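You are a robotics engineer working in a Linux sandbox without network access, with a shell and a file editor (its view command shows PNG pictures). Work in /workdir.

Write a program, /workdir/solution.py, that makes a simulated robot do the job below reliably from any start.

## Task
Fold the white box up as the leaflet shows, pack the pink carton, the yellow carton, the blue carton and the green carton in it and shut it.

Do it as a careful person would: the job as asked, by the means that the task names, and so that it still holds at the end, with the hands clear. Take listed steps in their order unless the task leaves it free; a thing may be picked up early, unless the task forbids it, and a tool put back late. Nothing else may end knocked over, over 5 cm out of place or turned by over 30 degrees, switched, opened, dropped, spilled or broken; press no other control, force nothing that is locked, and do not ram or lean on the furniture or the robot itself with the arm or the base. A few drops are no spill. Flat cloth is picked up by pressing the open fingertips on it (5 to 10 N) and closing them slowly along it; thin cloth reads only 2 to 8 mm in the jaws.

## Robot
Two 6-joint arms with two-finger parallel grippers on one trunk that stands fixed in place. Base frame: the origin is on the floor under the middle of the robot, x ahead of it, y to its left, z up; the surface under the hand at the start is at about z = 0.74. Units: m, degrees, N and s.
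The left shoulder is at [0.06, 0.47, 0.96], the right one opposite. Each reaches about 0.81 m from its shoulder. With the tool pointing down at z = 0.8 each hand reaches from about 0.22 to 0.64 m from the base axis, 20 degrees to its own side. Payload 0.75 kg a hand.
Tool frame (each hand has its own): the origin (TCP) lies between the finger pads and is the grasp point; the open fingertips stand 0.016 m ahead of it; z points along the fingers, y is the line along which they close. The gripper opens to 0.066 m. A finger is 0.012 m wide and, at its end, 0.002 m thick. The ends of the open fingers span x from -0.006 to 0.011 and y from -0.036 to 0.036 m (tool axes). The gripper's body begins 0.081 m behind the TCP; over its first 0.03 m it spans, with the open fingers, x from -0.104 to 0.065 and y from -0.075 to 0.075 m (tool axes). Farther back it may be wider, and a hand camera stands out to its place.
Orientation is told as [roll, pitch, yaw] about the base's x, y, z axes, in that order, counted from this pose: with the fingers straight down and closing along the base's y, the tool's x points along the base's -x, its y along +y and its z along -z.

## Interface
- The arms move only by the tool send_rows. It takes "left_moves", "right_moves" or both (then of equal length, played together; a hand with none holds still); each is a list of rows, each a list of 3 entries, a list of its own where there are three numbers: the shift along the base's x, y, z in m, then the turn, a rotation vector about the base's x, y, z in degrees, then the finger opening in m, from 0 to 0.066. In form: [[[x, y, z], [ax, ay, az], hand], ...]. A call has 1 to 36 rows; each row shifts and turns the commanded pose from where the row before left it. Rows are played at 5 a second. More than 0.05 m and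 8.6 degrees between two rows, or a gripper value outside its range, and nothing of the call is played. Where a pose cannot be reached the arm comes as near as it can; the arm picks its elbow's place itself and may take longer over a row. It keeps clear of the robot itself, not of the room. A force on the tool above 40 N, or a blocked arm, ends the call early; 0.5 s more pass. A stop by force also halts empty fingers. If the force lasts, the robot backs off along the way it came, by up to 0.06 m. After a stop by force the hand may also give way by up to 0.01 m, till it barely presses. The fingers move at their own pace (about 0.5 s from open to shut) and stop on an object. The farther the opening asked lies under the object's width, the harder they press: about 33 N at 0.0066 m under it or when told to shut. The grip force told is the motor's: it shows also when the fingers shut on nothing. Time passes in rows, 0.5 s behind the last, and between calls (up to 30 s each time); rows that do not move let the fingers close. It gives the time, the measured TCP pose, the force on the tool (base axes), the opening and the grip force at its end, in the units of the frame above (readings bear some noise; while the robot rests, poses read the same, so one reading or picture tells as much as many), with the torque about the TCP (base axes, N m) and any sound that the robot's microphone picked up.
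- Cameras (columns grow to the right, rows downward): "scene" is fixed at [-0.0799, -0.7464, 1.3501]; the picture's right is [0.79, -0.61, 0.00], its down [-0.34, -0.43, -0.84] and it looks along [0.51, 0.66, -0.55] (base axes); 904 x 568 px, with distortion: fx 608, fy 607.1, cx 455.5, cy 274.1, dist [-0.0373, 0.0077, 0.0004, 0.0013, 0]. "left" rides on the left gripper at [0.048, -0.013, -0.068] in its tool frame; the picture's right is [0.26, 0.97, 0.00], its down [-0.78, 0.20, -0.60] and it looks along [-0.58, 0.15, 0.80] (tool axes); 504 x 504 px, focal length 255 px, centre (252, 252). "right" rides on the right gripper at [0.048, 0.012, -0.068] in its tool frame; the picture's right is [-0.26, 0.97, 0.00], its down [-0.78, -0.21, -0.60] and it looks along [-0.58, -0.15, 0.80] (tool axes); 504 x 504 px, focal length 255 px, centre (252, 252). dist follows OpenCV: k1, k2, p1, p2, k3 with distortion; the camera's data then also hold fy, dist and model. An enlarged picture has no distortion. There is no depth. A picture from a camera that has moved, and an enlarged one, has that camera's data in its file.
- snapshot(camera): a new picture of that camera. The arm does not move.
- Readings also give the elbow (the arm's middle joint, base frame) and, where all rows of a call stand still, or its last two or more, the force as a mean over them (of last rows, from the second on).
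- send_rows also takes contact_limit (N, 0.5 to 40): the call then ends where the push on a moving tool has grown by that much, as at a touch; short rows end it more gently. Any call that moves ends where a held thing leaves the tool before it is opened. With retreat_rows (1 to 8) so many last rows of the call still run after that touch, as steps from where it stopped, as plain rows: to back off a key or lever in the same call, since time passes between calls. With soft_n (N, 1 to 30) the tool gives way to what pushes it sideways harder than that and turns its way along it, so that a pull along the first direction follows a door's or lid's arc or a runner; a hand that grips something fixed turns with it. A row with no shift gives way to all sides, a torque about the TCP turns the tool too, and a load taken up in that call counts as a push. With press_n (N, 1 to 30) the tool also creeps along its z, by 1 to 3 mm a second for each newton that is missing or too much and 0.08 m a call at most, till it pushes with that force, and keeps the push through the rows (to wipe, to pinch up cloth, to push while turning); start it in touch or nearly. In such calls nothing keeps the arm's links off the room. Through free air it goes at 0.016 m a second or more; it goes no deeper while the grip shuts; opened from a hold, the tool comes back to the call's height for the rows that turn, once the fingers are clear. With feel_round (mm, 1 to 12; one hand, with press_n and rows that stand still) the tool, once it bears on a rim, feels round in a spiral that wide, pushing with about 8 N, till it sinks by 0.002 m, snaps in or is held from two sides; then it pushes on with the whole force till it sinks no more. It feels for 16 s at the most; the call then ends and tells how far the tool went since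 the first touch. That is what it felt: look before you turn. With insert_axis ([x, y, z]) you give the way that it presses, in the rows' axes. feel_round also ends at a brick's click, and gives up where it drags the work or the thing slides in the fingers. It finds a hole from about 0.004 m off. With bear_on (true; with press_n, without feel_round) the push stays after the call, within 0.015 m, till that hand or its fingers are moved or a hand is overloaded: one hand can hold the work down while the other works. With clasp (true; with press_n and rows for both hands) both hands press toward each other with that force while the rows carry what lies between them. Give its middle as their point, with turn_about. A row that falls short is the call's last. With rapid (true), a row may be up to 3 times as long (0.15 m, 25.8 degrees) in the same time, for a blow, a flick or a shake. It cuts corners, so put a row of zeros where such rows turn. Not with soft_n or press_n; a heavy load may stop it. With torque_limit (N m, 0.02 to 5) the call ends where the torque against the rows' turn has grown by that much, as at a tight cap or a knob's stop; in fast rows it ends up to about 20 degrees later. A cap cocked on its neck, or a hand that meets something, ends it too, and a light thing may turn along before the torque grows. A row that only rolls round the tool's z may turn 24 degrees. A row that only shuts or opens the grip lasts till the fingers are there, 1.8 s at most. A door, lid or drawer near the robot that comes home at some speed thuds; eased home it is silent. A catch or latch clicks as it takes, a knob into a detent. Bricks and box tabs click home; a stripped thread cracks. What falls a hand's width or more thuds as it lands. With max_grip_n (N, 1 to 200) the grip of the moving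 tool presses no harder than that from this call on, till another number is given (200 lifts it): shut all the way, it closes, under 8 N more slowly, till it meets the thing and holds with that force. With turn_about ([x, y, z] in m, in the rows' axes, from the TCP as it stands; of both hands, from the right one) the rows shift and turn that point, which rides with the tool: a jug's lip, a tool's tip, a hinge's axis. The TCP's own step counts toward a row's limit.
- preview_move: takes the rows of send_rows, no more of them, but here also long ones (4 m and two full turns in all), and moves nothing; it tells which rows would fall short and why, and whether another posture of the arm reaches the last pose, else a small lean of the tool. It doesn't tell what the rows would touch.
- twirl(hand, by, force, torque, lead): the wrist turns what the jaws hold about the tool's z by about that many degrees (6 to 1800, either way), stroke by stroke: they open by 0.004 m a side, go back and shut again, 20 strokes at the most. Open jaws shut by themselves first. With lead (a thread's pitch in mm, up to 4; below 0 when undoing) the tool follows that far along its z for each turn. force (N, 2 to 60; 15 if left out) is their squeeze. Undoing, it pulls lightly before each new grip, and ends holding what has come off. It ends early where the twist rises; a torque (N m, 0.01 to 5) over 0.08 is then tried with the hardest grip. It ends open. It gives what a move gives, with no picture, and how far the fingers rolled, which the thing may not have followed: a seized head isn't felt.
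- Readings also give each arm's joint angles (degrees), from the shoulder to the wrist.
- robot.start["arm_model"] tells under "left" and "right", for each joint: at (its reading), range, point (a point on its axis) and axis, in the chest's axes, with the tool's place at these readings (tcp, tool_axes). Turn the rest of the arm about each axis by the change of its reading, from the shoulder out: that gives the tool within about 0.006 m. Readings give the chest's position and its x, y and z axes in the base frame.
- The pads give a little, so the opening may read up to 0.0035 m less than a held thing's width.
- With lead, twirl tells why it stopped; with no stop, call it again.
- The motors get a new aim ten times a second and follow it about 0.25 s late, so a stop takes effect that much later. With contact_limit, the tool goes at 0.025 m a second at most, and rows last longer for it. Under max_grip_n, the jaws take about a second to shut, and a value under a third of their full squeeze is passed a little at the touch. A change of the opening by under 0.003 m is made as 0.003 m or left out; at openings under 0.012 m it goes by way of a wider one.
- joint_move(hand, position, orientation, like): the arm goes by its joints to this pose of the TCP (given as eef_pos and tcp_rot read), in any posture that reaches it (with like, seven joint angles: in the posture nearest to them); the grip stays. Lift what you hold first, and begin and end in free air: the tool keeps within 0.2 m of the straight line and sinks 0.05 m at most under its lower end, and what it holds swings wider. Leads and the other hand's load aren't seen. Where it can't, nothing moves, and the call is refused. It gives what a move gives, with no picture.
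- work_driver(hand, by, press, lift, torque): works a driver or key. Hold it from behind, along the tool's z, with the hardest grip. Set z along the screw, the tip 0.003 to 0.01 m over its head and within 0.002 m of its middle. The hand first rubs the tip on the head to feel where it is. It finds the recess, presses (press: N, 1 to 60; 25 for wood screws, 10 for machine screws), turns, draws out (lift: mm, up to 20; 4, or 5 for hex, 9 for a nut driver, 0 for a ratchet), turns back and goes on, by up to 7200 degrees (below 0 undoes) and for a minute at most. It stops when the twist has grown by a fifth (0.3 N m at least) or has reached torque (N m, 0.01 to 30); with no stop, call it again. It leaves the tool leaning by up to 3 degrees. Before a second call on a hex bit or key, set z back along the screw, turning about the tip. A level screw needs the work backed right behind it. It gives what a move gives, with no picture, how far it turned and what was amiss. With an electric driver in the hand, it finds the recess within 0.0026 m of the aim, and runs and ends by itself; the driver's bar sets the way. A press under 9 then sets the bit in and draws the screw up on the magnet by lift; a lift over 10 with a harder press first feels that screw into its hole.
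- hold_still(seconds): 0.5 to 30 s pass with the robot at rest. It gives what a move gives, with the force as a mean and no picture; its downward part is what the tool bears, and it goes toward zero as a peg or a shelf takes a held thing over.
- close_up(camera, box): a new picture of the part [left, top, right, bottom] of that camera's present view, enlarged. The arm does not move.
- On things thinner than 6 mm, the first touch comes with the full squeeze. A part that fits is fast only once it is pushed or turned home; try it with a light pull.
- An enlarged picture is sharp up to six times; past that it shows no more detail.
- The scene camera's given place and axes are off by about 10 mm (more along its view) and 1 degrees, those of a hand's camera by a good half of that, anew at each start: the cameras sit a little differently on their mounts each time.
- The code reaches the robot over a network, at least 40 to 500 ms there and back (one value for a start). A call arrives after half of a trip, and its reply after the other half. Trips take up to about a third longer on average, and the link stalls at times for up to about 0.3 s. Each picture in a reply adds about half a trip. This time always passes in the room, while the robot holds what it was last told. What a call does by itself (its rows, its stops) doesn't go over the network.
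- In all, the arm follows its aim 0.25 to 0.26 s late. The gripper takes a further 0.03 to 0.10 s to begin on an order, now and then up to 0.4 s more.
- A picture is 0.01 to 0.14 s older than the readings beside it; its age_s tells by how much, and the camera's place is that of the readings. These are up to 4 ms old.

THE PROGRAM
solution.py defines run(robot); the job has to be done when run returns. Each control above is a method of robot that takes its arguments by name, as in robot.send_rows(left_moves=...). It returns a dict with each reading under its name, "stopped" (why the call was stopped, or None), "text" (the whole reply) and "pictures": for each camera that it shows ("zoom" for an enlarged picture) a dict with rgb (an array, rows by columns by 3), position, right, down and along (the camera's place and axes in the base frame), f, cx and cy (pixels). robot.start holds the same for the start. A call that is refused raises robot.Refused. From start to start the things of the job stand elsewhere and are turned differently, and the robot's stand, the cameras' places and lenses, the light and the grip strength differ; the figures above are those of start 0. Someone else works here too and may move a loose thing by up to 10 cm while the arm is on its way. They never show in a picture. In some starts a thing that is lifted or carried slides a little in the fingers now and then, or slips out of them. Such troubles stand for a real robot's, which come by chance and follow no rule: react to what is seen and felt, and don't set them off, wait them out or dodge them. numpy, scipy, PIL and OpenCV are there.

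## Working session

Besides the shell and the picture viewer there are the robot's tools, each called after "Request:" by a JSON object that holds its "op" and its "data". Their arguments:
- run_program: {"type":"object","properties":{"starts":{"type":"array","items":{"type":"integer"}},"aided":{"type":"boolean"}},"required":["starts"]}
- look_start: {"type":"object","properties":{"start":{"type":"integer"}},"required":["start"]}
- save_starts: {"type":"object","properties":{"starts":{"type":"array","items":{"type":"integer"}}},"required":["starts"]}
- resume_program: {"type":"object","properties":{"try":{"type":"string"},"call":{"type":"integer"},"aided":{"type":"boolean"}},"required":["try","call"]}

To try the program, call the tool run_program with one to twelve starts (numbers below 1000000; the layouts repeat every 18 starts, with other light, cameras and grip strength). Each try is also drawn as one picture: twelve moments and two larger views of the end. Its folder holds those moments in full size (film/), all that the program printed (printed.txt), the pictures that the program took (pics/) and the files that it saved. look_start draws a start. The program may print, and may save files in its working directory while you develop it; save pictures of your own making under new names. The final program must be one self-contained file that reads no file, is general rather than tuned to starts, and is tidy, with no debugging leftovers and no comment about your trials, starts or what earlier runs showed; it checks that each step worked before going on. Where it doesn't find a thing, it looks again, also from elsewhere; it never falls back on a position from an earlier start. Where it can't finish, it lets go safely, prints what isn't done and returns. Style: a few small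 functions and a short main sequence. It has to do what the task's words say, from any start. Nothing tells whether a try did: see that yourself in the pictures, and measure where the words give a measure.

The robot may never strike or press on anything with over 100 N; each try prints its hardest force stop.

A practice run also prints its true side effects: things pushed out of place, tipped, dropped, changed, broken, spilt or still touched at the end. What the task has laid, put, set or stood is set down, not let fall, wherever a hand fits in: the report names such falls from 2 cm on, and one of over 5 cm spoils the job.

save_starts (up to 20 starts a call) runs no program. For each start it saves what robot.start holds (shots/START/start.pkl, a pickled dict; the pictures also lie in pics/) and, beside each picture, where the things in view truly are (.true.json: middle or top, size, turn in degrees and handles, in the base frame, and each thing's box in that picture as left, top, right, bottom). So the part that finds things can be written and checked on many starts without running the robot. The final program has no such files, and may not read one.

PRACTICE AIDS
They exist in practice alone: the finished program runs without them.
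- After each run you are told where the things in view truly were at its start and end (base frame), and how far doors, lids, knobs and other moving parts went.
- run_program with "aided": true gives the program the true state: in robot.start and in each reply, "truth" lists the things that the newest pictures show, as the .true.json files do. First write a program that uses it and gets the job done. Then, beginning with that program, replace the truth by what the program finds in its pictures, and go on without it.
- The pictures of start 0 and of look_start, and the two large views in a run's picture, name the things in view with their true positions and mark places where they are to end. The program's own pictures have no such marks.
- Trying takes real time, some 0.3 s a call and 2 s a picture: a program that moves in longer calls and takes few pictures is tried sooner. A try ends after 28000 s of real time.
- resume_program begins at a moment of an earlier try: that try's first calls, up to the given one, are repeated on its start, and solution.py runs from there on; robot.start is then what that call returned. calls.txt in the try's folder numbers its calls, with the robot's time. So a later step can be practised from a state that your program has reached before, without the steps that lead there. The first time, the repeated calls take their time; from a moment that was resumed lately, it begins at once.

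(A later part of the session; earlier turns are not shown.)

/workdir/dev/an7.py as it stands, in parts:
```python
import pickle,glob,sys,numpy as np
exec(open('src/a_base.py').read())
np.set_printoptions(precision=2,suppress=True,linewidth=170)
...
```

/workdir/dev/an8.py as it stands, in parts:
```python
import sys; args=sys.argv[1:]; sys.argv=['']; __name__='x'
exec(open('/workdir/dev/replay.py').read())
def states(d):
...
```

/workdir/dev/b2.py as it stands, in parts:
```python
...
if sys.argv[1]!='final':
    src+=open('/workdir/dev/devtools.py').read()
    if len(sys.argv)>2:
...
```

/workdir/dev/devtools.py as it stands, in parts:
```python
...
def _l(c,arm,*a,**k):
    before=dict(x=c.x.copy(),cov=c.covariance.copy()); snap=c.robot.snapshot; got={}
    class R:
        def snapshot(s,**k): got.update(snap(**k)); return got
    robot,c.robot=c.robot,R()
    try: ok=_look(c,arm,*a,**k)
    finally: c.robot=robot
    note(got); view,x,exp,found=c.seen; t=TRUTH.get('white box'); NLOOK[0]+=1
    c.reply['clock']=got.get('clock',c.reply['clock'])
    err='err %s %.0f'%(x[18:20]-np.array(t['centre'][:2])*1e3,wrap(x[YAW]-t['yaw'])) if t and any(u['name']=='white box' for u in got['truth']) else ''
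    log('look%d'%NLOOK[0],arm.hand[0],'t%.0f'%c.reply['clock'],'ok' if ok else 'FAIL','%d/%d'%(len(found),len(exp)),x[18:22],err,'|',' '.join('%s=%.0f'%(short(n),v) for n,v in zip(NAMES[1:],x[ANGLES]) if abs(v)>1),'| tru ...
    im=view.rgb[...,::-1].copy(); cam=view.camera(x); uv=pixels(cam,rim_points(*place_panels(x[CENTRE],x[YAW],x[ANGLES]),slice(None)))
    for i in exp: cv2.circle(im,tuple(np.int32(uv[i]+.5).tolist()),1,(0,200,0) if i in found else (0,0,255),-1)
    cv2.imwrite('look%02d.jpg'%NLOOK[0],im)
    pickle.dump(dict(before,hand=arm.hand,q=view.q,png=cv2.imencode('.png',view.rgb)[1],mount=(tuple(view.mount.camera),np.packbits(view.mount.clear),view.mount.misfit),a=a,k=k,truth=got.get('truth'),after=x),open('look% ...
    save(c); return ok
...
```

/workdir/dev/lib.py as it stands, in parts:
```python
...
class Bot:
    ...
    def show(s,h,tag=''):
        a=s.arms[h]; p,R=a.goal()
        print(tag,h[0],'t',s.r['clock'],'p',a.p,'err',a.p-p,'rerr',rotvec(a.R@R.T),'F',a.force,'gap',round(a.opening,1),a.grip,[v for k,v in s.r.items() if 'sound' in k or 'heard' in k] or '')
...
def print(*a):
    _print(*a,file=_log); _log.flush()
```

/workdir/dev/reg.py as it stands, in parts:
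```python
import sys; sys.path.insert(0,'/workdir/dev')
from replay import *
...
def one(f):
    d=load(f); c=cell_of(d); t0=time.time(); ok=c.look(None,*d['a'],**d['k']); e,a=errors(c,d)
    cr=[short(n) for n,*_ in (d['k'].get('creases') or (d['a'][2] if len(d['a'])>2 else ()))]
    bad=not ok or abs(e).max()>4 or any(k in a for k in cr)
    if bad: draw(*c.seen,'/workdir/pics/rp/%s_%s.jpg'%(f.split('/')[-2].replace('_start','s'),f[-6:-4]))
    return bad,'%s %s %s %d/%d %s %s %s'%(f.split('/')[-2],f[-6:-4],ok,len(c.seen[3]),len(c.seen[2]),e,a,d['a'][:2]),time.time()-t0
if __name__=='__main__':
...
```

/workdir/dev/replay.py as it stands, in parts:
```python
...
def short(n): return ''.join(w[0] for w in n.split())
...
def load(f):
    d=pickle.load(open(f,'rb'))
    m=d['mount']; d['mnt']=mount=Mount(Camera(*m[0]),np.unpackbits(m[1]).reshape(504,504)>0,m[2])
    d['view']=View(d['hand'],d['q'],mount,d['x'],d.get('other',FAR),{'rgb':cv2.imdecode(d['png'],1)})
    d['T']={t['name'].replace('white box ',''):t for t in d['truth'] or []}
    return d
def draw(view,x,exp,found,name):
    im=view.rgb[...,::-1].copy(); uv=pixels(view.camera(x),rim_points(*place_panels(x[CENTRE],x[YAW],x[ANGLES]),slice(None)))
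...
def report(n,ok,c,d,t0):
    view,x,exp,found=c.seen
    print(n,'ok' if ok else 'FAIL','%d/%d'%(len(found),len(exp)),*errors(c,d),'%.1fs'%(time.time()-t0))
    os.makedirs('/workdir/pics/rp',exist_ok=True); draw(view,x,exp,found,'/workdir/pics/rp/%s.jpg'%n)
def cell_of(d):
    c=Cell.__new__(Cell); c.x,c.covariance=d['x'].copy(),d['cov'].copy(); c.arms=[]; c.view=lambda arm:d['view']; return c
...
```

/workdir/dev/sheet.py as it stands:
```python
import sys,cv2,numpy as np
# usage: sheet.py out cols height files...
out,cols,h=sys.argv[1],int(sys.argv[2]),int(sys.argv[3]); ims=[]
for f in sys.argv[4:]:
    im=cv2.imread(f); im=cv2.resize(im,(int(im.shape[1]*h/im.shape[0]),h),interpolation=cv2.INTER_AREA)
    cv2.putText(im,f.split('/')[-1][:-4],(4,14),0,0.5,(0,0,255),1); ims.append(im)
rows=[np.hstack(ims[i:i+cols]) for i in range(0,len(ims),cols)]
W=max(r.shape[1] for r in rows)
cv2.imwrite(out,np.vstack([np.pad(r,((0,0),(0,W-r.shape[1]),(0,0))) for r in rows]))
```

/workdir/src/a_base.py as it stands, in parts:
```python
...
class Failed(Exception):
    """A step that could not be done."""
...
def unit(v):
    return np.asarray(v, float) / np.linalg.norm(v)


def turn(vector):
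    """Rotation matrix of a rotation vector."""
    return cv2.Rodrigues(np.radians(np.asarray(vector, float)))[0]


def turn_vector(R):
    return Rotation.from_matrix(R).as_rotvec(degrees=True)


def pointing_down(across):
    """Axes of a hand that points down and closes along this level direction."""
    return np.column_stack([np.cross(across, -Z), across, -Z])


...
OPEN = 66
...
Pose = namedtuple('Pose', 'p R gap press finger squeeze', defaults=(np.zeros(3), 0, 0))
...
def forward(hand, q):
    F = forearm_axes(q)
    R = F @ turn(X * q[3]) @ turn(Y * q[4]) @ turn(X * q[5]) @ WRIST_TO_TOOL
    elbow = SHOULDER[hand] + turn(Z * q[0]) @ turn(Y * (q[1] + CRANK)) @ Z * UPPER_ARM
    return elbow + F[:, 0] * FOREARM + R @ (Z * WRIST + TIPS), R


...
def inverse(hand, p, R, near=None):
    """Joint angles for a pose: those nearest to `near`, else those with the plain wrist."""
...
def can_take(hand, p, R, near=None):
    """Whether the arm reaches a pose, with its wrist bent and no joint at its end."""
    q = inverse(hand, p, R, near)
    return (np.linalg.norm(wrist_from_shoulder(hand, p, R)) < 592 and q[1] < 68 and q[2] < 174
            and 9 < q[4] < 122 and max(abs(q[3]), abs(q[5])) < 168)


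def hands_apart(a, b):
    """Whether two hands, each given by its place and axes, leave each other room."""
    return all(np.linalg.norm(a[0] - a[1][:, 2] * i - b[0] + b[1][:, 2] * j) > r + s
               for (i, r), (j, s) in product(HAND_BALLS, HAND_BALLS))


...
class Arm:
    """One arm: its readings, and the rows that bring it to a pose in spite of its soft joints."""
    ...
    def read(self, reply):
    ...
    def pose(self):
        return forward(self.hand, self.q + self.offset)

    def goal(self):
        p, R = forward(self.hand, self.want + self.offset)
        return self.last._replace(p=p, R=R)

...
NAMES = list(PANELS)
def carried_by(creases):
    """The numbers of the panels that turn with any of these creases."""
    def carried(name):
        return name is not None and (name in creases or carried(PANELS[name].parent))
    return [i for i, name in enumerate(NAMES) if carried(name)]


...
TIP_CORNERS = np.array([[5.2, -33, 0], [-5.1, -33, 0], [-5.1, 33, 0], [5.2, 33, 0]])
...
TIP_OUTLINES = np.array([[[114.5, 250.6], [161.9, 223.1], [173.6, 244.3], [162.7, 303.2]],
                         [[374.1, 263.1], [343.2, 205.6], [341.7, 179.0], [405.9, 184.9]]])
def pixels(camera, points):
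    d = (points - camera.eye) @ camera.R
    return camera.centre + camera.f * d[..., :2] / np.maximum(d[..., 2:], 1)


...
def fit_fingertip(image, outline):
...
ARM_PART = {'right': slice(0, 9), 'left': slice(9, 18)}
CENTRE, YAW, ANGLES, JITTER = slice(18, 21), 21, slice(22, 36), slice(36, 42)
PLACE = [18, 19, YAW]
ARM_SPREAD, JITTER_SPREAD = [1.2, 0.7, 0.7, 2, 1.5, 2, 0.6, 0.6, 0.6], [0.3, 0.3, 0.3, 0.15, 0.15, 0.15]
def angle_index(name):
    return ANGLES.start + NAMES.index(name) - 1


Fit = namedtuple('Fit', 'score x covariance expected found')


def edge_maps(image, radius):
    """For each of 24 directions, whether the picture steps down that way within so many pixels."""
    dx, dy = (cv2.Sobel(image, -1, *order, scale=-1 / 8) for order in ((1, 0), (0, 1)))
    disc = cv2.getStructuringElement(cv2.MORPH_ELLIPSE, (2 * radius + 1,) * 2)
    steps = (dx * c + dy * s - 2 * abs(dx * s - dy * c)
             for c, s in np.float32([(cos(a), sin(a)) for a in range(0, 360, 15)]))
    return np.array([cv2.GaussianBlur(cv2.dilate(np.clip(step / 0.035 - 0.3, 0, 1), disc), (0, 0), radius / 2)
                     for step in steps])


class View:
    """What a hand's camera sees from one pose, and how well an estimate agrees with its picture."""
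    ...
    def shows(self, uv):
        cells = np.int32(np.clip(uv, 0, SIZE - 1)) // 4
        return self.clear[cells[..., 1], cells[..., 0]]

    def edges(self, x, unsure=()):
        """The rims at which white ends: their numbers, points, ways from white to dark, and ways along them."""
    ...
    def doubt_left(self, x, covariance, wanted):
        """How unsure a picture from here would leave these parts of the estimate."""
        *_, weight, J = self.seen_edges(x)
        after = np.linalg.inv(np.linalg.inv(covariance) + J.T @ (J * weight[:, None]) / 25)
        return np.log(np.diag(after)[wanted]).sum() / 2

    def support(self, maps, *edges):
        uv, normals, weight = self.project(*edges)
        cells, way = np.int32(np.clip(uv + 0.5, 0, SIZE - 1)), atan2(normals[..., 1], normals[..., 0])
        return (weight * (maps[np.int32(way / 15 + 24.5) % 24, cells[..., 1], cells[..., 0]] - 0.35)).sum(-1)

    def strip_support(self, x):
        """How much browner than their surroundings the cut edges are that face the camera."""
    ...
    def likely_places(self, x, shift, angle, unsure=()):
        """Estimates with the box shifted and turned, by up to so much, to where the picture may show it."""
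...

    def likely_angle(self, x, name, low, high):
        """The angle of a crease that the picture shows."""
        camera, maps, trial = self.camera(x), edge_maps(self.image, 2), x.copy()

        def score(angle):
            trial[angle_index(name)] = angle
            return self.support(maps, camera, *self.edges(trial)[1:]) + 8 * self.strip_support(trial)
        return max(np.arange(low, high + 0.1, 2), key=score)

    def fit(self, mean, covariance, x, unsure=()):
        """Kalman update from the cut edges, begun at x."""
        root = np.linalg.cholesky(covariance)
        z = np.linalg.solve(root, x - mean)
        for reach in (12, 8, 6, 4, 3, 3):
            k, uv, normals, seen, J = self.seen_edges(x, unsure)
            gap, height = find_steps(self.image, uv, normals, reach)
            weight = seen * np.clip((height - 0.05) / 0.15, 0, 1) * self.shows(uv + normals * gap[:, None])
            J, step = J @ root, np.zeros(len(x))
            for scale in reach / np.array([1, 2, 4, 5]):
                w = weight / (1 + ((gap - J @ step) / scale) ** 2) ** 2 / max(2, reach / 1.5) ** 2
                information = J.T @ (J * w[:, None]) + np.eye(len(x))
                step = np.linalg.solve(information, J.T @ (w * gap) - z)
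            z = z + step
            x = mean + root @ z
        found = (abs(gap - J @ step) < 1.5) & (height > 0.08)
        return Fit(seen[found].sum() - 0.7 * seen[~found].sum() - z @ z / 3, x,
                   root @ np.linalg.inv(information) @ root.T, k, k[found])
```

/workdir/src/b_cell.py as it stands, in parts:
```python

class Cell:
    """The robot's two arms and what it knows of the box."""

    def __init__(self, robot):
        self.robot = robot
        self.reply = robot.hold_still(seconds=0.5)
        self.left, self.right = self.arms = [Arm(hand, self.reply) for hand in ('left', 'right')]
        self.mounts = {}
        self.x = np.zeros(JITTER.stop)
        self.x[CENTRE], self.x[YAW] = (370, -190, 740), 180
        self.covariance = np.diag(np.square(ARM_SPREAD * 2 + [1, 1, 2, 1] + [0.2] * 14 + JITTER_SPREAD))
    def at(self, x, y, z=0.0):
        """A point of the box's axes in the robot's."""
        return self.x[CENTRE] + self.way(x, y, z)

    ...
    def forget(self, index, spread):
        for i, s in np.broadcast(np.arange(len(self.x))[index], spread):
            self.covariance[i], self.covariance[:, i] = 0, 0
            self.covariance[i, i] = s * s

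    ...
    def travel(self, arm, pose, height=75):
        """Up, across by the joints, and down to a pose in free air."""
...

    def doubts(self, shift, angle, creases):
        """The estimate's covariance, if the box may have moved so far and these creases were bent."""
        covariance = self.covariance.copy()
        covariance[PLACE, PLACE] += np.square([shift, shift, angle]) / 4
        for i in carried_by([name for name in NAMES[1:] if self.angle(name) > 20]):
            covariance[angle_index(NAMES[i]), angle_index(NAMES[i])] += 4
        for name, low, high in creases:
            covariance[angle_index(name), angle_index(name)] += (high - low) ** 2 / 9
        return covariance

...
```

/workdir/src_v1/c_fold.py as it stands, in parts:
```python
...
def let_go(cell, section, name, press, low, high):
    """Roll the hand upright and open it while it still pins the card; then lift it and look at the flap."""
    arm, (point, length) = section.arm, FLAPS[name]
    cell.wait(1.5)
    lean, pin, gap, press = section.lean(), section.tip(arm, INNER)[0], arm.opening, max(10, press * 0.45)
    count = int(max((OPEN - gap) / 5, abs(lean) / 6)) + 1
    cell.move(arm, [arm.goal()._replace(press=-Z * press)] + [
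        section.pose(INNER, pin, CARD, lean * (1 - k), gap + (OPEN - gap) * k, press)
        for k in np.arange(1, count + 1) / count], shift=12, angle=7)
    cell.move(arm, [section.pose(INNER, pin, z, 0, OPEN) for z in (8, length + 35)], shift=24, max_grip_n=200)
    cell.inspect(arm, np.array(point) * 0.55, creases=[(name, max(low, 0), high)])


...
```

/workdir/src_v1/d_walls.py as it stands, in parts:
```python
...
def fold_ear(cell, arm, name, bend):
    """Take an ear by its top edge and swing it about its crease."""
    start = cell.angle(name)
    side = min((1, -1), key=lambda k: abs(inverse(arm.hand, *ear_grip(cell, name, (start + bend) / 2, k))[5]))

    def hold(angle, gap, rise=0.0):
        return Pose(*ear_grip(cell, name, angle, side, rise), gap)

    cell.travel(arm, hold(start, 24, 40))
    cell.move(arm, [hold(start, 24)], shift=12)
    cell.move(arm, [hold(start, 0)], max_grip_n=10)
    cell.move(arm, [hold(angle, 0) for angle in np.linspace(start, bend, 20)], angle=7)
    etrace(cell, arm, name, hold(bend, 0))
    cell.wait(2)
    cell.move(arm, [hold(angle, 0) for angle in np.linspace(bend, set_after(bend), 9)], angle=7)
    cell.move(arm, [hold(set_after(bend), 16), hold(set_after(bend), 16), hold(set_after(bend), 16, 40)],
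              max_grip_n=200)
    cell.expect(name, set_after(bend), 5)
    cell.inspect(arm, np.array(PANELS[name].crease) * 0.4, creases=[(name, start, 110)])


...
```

View /workdir/pics/s.png

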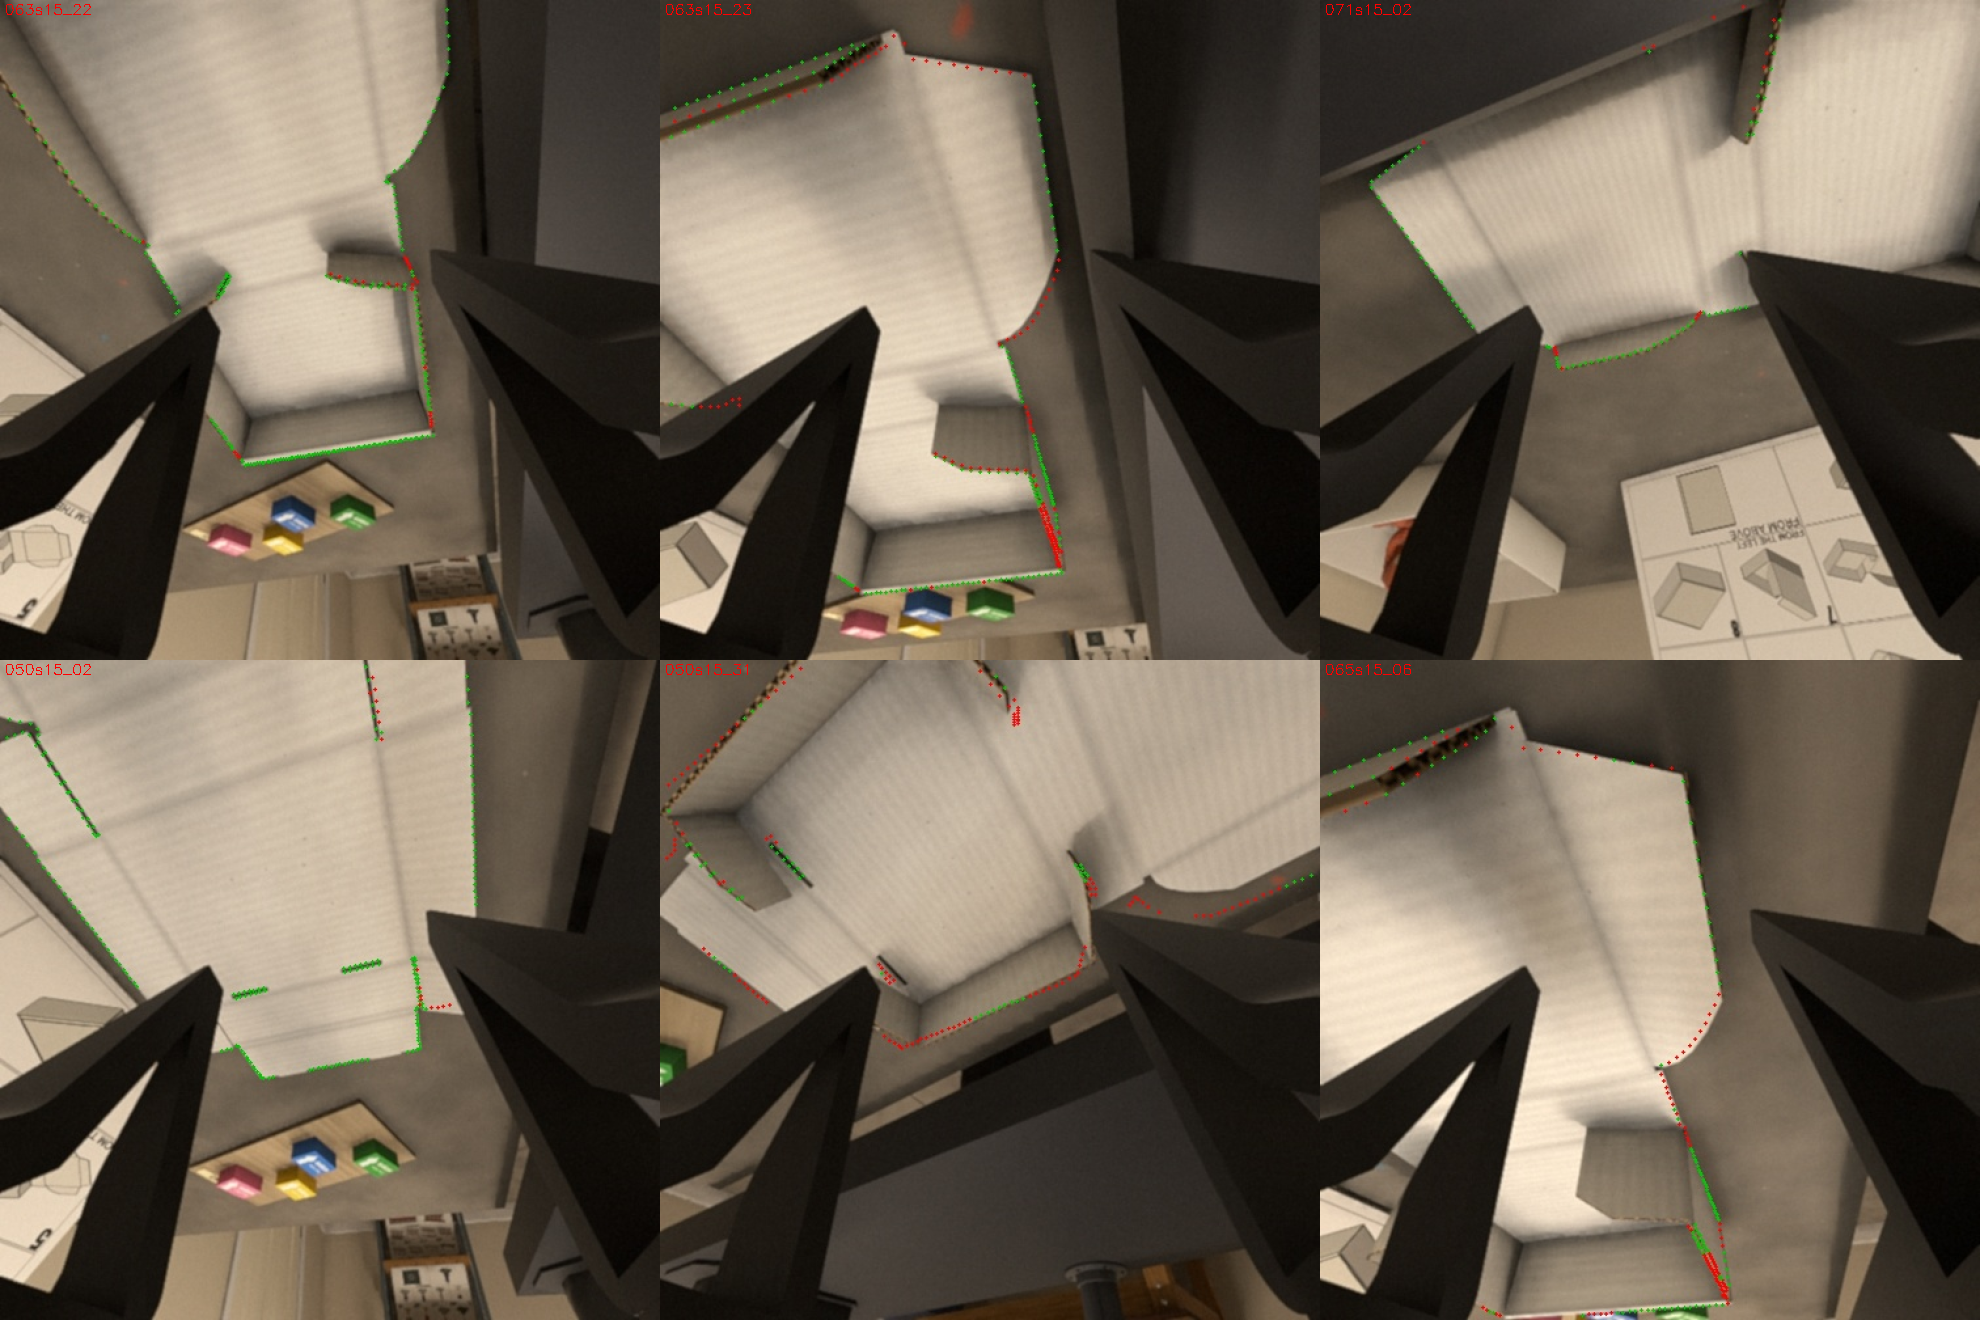

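```bash
cd /workdir && python3 - <<'E'
s=open('src/a_base.py').read()
s=s.replace("Fit = namedtuple('Fit', 'score x covariance expected found')","Fit = namedtuple('Fit', 'score share x covariance expected found')")
s=s.replace('''        return Fit(seen[found].sum() - 0.7 * seen[~found].sum() - z @ z / 3, x,
                   root @ np.linalg.inv(information) @ root.T, k, k[found])''','''        return Fit(seen[found].sum() - 0.7 * seen[~found].sum() - z @ z / 3, seen[found].sum() / (seen.sum() + 8), x,
                   root @ np.linalg.inv(information) @ root.T, k, k[found])''')
s=s.replace('''    def likely_angle(self, x, name, low, high):
        """The angle of a crease that the picture shows."""
        camera, maps, trial = self.camera(x), edge_maps(self.image, 2), x.copy()

        def score(angle):
            trial[angle_index(name)] = angle
            return self.support(maps, camera, *self.edges(trial)[1:]) + 8 * self.strip_support(trial)
        return max(np.arange(low, high + 0.1, 2), key=score)
''','''    def likely_angles(self, x, name, low, high):
        """Estimates with a crease at the angles that the picture may show."""
        camera, maps = self.camera(x), edge_maps(self.image, 2)
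        guesses = [bent(x, name, angle) for angle in np.arange(low, high + 0.1, 2)]
        scores = np.array([self.support(maps, camera, *self.edges(g)[1:]) + 8 * self.strip_support(g) for g in guesses])
        return [guesses[i] for i in np.argsort(-scores) if scores[i] == maximum_filter(scores, 7)[i]][:3]
''')
s=s.replace('''def edge_maps(image''','''def bent(x, name, angle):
    return np.where(np.arange(len(x)) == angle_index(name), angle, x)


def edge_maps(image''')
open('src/a_base.py','w').write(s)
s=open('src/b_cell.py').read()
i=s.index('    def doubts(self')
s=s[:i]+'''    def doubts(self, shift, angle, crease):
        """The estimate's covariance, if the box may have moved so far and this crease was bent."""
        variance = np.zeros(len(self.x))
        variance[PLACE] = np.square([shift, shift, angle]) / 4
        for i in carried_by([name for name in NAMES[1:] if self.angle(name) > 20]):
            variance[angle_index(NAMES[i])] = 4
        if crease:
            variance[angle_index(crease.name)] = (crease.high - crease.low) ** 2 / 4
        return self.covariance + np.diag(variance)

    def look(self, arm, shift=24, angle=8, crease=None, moved=True):
        """Take a picture, seek the box within `shift` and `angle` of its place, and tell whether it was found."""
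        self.x[JITTER] = 0
        self.forget(JITTER, JITTER_SPREAD)
        view, fits = self.view(arm), []
        covariance, unsure = self.doubts(shift * moved, angle * moved, crease), [crease.name] if crease else []
        for x in view.likely_places(self.x, shift, angle, unsure) if shift else [self.x]:
            guesses = view.likely_angles(view.fit(self.x, covariance, x, unsure).x, *crease) if crease else [x]
            mean = bent(self.x, crease.name, (crease.low + crease.high) / 2) if crease else self.x
            fits += [view.fit(mean, covariance, guess) for guess in guesses]
            best = max(fits, key=lambda fit: fit.score)
            if best.share > 0.8:
                break
        self.seen = view, best.x, best.expected, best.found
        self.share = best.share
        if best.share < 0.55:
            return False
        self.x, self.covariance = best.x, best.covariance
        for each in self.arms:
            each.offset = self.x[ARM_PART[each.hand]][:6].copy()
        return True

    def viewpoints(self, arm, point, height, crease):
        """Poses over this point of the box, the most telling first."""
        covariance, other, choices = self.doubts(20, 6, crease), self.other(arm).pose(), []
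        wanted = PLACE + [angle_index(crease.name)] * 2 if crease else PLACE
        guesses = [bent(self.x, crease.name, a) for a in np.linspace(crease.low, crease.high, 3)] if crease else [self.x]
        for spin, dx, dy in product((0, 70, -70), (-80, 0, 80), (-80, 0, 80)):
            R = turn(Z * spin) @ pointing_down(unit(arm.goal().R[:, 1] * [1, 1, 0]))
            p = self.at(*point, height) + R[:, 0] * 30 + (dx, dy, 0)
            if can_take(arm.hand, p, R) and hands_apart((p, R), other):
                q = inverse(arm.hand, p, R)
                view = View(arm.hand, q - arm.offset, self.mounts[arm.hand], self.x, other)
                doubt = max(view.doubt_left(x, covariance, wanted) for x in guesses)
                choices.append((doubt + abs(q - arm.q).max() / 100, Pose(p, R, OPEN)))
        return [pose for _, pose in sorted(choices, key=lambda choice: choice[0])]

    def inspect(self, arm, point, shift=20, angle=6, crease=None):
        """Look at this point of the box from above, and if the box isn't found, from elsewhere and more widely."""
        for height, rank in ((160, 0), (190, 2), (230, 0), (230, 4)):
            poses = self.viewpoints(arm, point, height, crease)
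            if poses:
                self.travel(arm, poses[min(rank, len(poses) - 1)])
                if self.look(arm, shift, angle, crease):
                    return
            shift, angle = min(shift * 2.5, 130), min(angle * 2.5, 40)
        raise Failed('the box is lost from sight')
'''
s=s.replace('''

class Cell:''','''

Crease = namedtuple('Crease', 'name low high')  # a crease whose angle is known to lie in this range only


class Cell:''',1)
open('src/b_cell.py','w').write(s)
s=open('src/c_fold.py').read()
s=s.replace("cell.inspect(arm, np.array(point) * 0.55, creases=[(name, max(low, 0), high)])","cell.inspect(arm, point, crease=Crease(name, max(low, 0), high))")
open('src/c_fold.py','w').write(s)
s=open('src/d_walls.py').read()
s=s.replace("creases=[(name, start, 110)])","crease=Crease(name, start, 110))")
open('src/d_walls.py','w').write(s)
s=open('dev/replay.py').read()
s=s.replace("    return d\n","""    if 'creases' in d['k']: cr=d['k'].pop('creases'); d['k']['crease']=cr[0] if cr else None
    if len(d['a'])>2:
        cr=d['a'][2]; d['k']['crease']=(cr[0] if isinstance(cr[0],tuple) else cr) if cr else None; d['a']=d['a'][:2]
    if d['k'].get('crease'): d['k']['crease']=Crease(*d['k']['crease'])
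    return d
""",1).replace("'%d/%d'%(len(found),len(exp))","'%d/%d %.2f'%(len(found),len(exp),c.share)")
open('dev/replay.py','w').write(s)
s=open('dev/reg.py').read()
s=s.replace("cr=[short(n) for n,*_ in (d['k'].get('creases') or (d['a'][2] if len(d['a'])>2 else ()))]","cr=[short(d['k']['crease'][0])] if d['k'].get('crease') else []").replace("%s %d/%d %s %s %s'%(f.split('/')[-2],f[-6:-4],ok,","%s %.2f %d/%d %s %s %s'%(f.split('/')[-2],f[-6:-4],ok,c.share,")
open('dev/reg.py','w').write(s)
s=open('dev/devtools.py').read()
s=s.replace("a=a,k=k,truth","other=c.other(arm).pose(),a=tuple(tuple(v) if isinstance(v,tuple) else v for v in a),k={n:tuple(v) if isinstance(v,tuple) else v for n,v in k.items()},truth").replace("'%d/%d'%(len(found),len(exp))","'%.2f/%d'%(c.share,len(exp))")
open('dev/devtools.py','w').write(s)
E
cat > dev/an10.py <<'E'
import sys; sys.path.insert(0,'/workdir/dev')
from replay import *
for s in (1,5,6,7,9,12,14,17):
    c=None
    for i in (1,2,3,4):
        d=load('runs/061_start%d/look%02d.pkl'%(s,i))
        if c is None: c=cell_of(d)
        c.view=lambda arm:d['view']; t0=time.time()
        ok=c.look(None,*((160,180) if i==1 else (30,8)),moved=i==1); report('%d_%d'%(s,i),ok,c,d,t0)
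    print(c.x[:9])
E
export OMP_NUM_THREADS=1 OPENBLAS_NUM_THREADS=1; python3 dev/an10.py; python3 dev/reg.py 049 05 060 062 065 066 067 068 07 | head -40
```

```text
1_1 ok 228/230 0.95 [  9.5 -14.6   2.2] {} 1.4s
1_2 ok 155/177 0.81 [  8.3 -12.4  -0.1] {} 0.3s
1_3 ok 88/88 0.91 [12.5 -8.7 -1.1] {} 0.2s
1_4 ok 166/196 0.81 [12.3 -9.8 -1.4] {} 0.2s
[-0.2  0.4 -0.2 -4.6 -0.5  2.8 -0.  -0.1  0.3]
5_1 ok 241/250 0.93 [6.2 2.2 2. ] {} 1.4s
5_2 ok 134/196 0.63 [ 3.9 -0.9  1.4] {} 0.3s
5_3 FAIL 0/90 0.00 [ 3.9 -0.9  1.4] {} 0.4s
5_4 FAIL 0/208 0.00 [ 3.9 -0.9  1.4] {} 0.3s
[ 0.2 -1.4 -1.1 -1.1  3.4  1.  -0.3 -0.   0.1]
6_1 ok 283/284 0.96 [-1.4 17.8  0. ] {} 1.2s
6_2 ok 175/182 0.90 [-2.8 13.5  1.5] {} 0.3s
6_3 ok 57/90 0.59 [-5.  18.5 -0.2] {} 0.5s
6_4 FAIL 77/188 0.38 [-4.4 18.1 -0.1] {} 0.2s
[-0.4 -0.4  0.9  5.2 -1.9 -0.7 -0.6 -1.  -0.1]
7_1 ok 300/333 0.86 [ 6.7 -1.5 -0.8] {} 1.3s
7_2 ok 173/174 0.94 [ 8.9 -3.7 -0.5] {} 0.3s
7_3 ok 76/77 0.89 [10.7 -3.3 -1.1] {} 0.2s
7_4 ok 170/186 0.88 [10.7 -4.5 -1.1] {} 0.3s
[-0.   0.1 -0.2 -2.5 -1.8  0.   0.6  0.3  0. ]
9_1 ok 235/297 0.77 [ 0.5  7.9 -0.2] {} 1.2s
9_2 ok 125/126 0.92 [-1.7  7.1  0.2] {} 0.2s
9_3 ok 90/91 0.91 [-3.1  5.2  0.8] {} 0.2s
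9_4 ok 161/162 0.93 [-3.8  4.4  0.8] {} 0.2s
[-0.2 -0.2  0.1  2.4 -0.  -0.6  0.5  0.3 -0. ]
12_1 ok 269/269 0.96 [10.9 -0.   3.5] {} 1.3s
12_2 FAIL 25/147 0.18 [13.3  0.   4.1] {} 0.3s
12_3 FAIL 41/85 0.45 [ 6.9 -2.2  3.1] {} 0.3s
12_4 FAIL 45/199 0.21 [12.7 -2.6  2.9] {} 0.3s
[ 0.1 -1.2 -0.8  0.9  0.3  0.2  0.1 -0.1  0. ]
14_1 ok 253/304 0.78 [ 0.4  6.2 -4.1] {} 1.3s
14_2 ok 122/154 0.74 [ 8.  -1.9 -1. ] {} 0.3s
14_3 ok 76/89 0.77 [ 6.7 -3.1 -1. ] {} 0.4s
14_4 ok 170/193 0.83 [ 6.5 -3.6 -1.1] {} 0.3s
[-0.2 -0.  -0.  -1.6 -0.8 -3.2  0.1  0.3 -0.3]
17_1 ok 241/241 0.96 [1.5 9.2 5.2] {} 1.3s
17_2 FAIL 99/182 0.49 [13.   9.   1.9] {} 0.3s
17_3 FAIL 45/92 0.46 [1.7 7.8 1. ] {} 0.3s
17_4 FAIL 93/199 0.44 [0.4 8.7 4.3] {} 0.3s
[-0.   0.1  0.  -1.6 -1.4 -0.5 -0.3  0.1 -0. ]
049_start15 04 True 0.94 178/179 [-2.3  1.6  0.6] {'rs': (97, 73)} (20, 6)
050_start15 02 True 0.89 191/206 [-1.1  0.4  0.4] {'rs': (4, 27)} (20, 6)
050_start15 15 True 0.84 130/146 [-1.7  1.9 -0.3] {'ls': (15, 34)} (20, 6)
050_start15 29 False 0.13 16/114 [-40.2  -8.8  11.4] {'lbe': (37, 69)} (20, 6)
050_start15 31 False 0.32 56/175 [-1.8  5.3 -4.3] {'rbe': (62, 72)} (20, 6)
050_start15 35 True 0.85 163/188 [-2.5  1.9  1. ] {'iw': (30, 19)} (20, 6)
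051_start15 03 False 0.55 50/82 [ 5.4  4.1 -0.7] {} (0,)
051_start15 06 True 0.66 42/55 [ 0.1  4.7 -0.4] {} (12, 3)
053_start15 01 False 0.08 10/118 [-2.8  9.6 -0.7] {'fw': (0, 52), 'wt': (0, 33), 'iw': (63, 74)} (0,)
055_start15 01 True 0.72 59/73 [-2.5  5.3 -0.7] {} (12, 3)
059_start15 02 False 0.45 43/89 [-1.2  7.9  0.5] {} ()
065_start15 06 False 0.53 108/203 [-1.4  2.7  1. ] {'rlw': (15, 26)} (0,)
065_start15 07 False 0.53 106/202 [-1.   2.9  0.9] {'rlw': (15, 26)} (16, 4)
067_start15 01 False 0.15 22/148 [-59.6 -32.6  28.4] {'lbe': (96, 66)} (20, 6)
071_start15 03 True 0.80 122/142 [-1.7  1.2  0.6] {'lf': (27, 19)} (120, 30)
15 bad of 145 mean time 0.3 max 1.4
```

```bash
cd /workdir && python3 dev/sheet.py pics/s.png 4 480 pics/rp/{5_1,5_2,5_3,5_4,12_1,12_2,12_3,12_4,17_1,17_2,17_3,6_4}.jpg
```

```text
(no output)
```

View /workdir/pics/s.png

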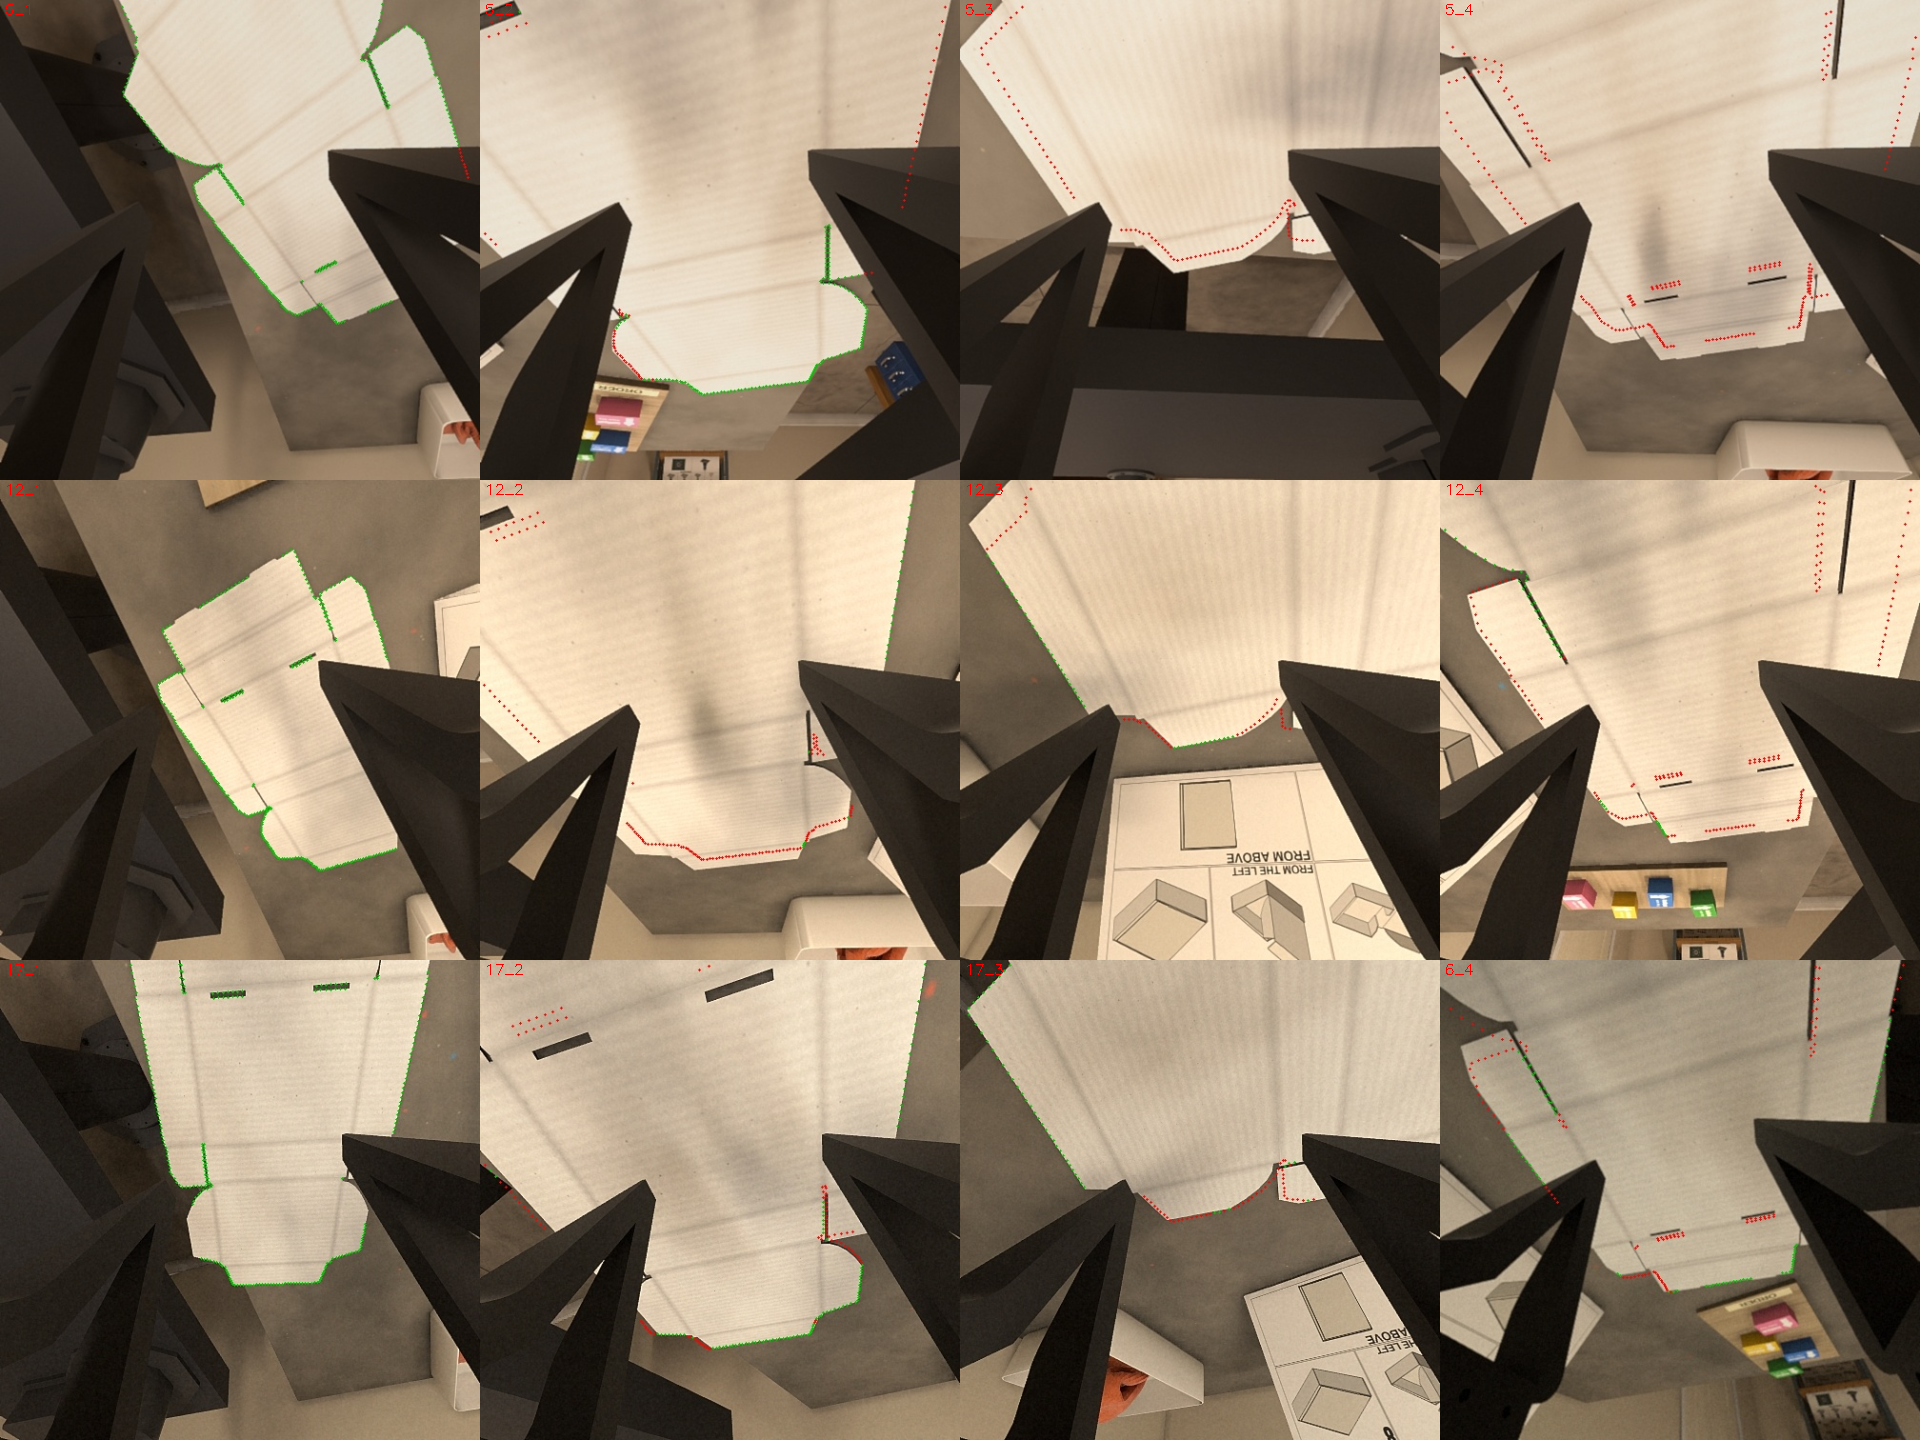

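```bash
cd /workdir && cat > dev/an11.py <<'E'
import sys; sys.path.insert(0,'/workdir/dev')
from replay import *
import json
for s in (1,5,6,7,9,12,14,17):
    js=sorted(glob.glob('runs/061_start%d/pics/*right.json'%s))
    out=[]
    for i in (1,2,3,4):
        d=load('runs/061_start%d/look%02d.pkl'%(s,i)); m=d['mnt']
        out.append('%s %.1f'%(m.camera.eye,m.misfit))
    print(s,'f %.0f'%m.camera.f,m.camera.centre,*out)
    S=pickle.load(open('shots/%d/start.pkl'%s,'rb')); a=Arm('right',S); pic=S['pictures']['right']; p,R=forward('right',a.q)
    print('   nominal',(np.array(pic['position'])*1000-p)@R,{k:v for k,v in pic.items() if k in('f','fy','dist','cx','cy')},pic['rgb'].shape, turn_vector(m.camera.R))
E
python3 dev/an11.py
```

```text
1 f 255 [251.5 251.5] [ 48.2   7.9 -90.3] 1.2 [ 48.1   7.7 -90.3] 1.0 [ 48.1   7.7 -90.3] 1.0 [ 48.1   7.7 -90.3] 1.0
   nominal [ 44.2  12.6 -84.5] {'f': 255.4, 'cx': 252.0, 'cy': 252.0} (504, 504, 3) [-25.7 -33.3 100.8]
5 f 255 [251.5 251.5] [ 32.5  16.8 -57.8] 43.3 [ 38.2   6.9 -64.2] 27.5 [ 34.4  12.2 -77.6] 1.7 [ 34.4  12.2 -77.6] 1.7
   nominal [ 44.   12.2 -83.8] {'f': 255.4, 'cx': 252.0, 'cy': 252.0} (504, 504, 3) [-25.7 -33.4 100.7]
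6 f 255 [251.5 251.5] [ 48.2  12.2 -94.2] 20.1 [ 48.2  12.2 -94.2] 20.1 [ 48.2  12.2 -94.2] 20.1 [ 48.2  12.2 -94.2] 20.1
   nominal [ 43.7  12.4 -84.2] {'f': 255.4, 'cx': 252.0, 'cy': 252.0} (504, 504, 3) [-25.7 -33.3 100.8]
7 f 255 [251.5 251.5] [ 37.1  17.3 -82.5] 2.1 [ 37.4  17.3 -82.5] 0.8 [ 37.4  17.3 -82.5] 0.8 [ 37.4  17.3 -82.5] 0.8
   nominal [ 43.5  12.5 -84.1] {'f': 255.4, 'cx': 252.0, 'cy': 252.0} (504, 504, 3) [-25.7 -33.4 100.7]
9 f 255 [251.5 251.5] [ 52.7  14.2 -93.6] 1.7 [ 53.2  14.2 -93.9] 0.7 [ 53.2  14.2 -93.9] 0.7 [ 53.2  14.2 -93.9] 0.7
   nominal [ 41.8  12.1 -82. ] {'f': 255.4, 'cx': 252.0, 'cy': 252.0} (504, 504, 3) [-25.7 -33.5 100.8]
12 f 255 [251.5 251.5] [ 40.3  18.  -66.3] 14.9 [ 45.8  15.2 -81. ] 2.0 [ 45.5  15.2 -81.2] 1.9 [ 45.5  15.2 -81.2] 1.9
   nominal [ 44.4  13.  -84.1] {'f': 255.4, 'cx': 252.0, 'cy': 252.0} (504, 504, 3) [-25.5 -33.3 100.7]
14 f 255 [251.5 251.5] [ 47.6  12.6 -82.3] 0.6 [ 47.6  12.6 -82.3] 0.6 [ 47.6  12.6 -82.3] 0.6 [ 47.6  12.6 -82.3] 0.6
   nominal [ 43.8  12.9 -84. ] {'f': 255.4, 'cx': 252.0, 'cy': 252.0} (504, 504, 3) [-25.7 -33.5 100.7]
17 f 255 [251.5 251.5] [ 53.    5.6 -79.9] 41.3 [ 44.6   7.4 -80.1] 1.6 [ 44.7   7.2 -80. ] 1.3 [ 44.7   7.2 -80. ] 1.3
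   nominal [ 43.3  12.5 -84.3] {'f': 255.4, 'cx': 252.0, 'cy': 252.0} (504, 504, 3) [-25.8 -33.3 100.9]
```

```bash
cd /workdir && cat > dev/an12.py <<'E'
import sys; sys.path.insert(0,'/workdir/dev')
from replay import *
# triangulate the flanks from good fits
N=[[] for _ in range(4)]
for s in (1,5,7,9,12,14,17):
  for i in (2,3,4):
    d=load('runs/061_start%d/look%02d.pkl'%(s,i)); cam=d['mnt'].camera; im=d['view'].image
    o=np.array([fit_fingertip(im,t) for t in TIP_OUTLINES]); seen=o[:,1:3].reshape(4,2)
    fit=least_squares(lambda e:(pixels(cam._replace(eye=e),TIP_CORNERS)-seen).ravel(),[44,12,-84.])
    if abs(fit.fun).max()>2.5: continue
    ray=lambda uv:cam.R@np.r_[(uv-cam.centre)/cam.f,1]
    for j,(a,b) in enumerate(((o[0,1],o[0,0]),(o[0,2],o[0,3]),(o[1,1],o[1,0]),(o[1,2],o[1,3]))): N[j].append(unit(np.cross(ray(a),ray(b))))
for j in range(4):
    u,sv,vt=np.linalg.svd(np.array(N[j])); v=vt[2]/-vt[2][2]; print(j,len(N[j]),np.round(sv,3).tolist(),np.round(v,3).tolist(),np.round(np.degrees(np.array(N[j])@unit(v)).std(),2))
E
python3 dev/an12.py
```

```text
0 16 [3.993, 0.171, 0.158] [0.282, -0.149, -1.0] 2.26
1 16 [3.995, 0.19, 0.03] [-0.393, -0.123, -1.0] 0.44
2 16 [3.995, 0.197, 0.022] [-0.259, 0.065, -1.0] 0.32
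3 16 [3.989, 0.253, 0.151] [0.666, -0.693, -1.0] 2.16
```

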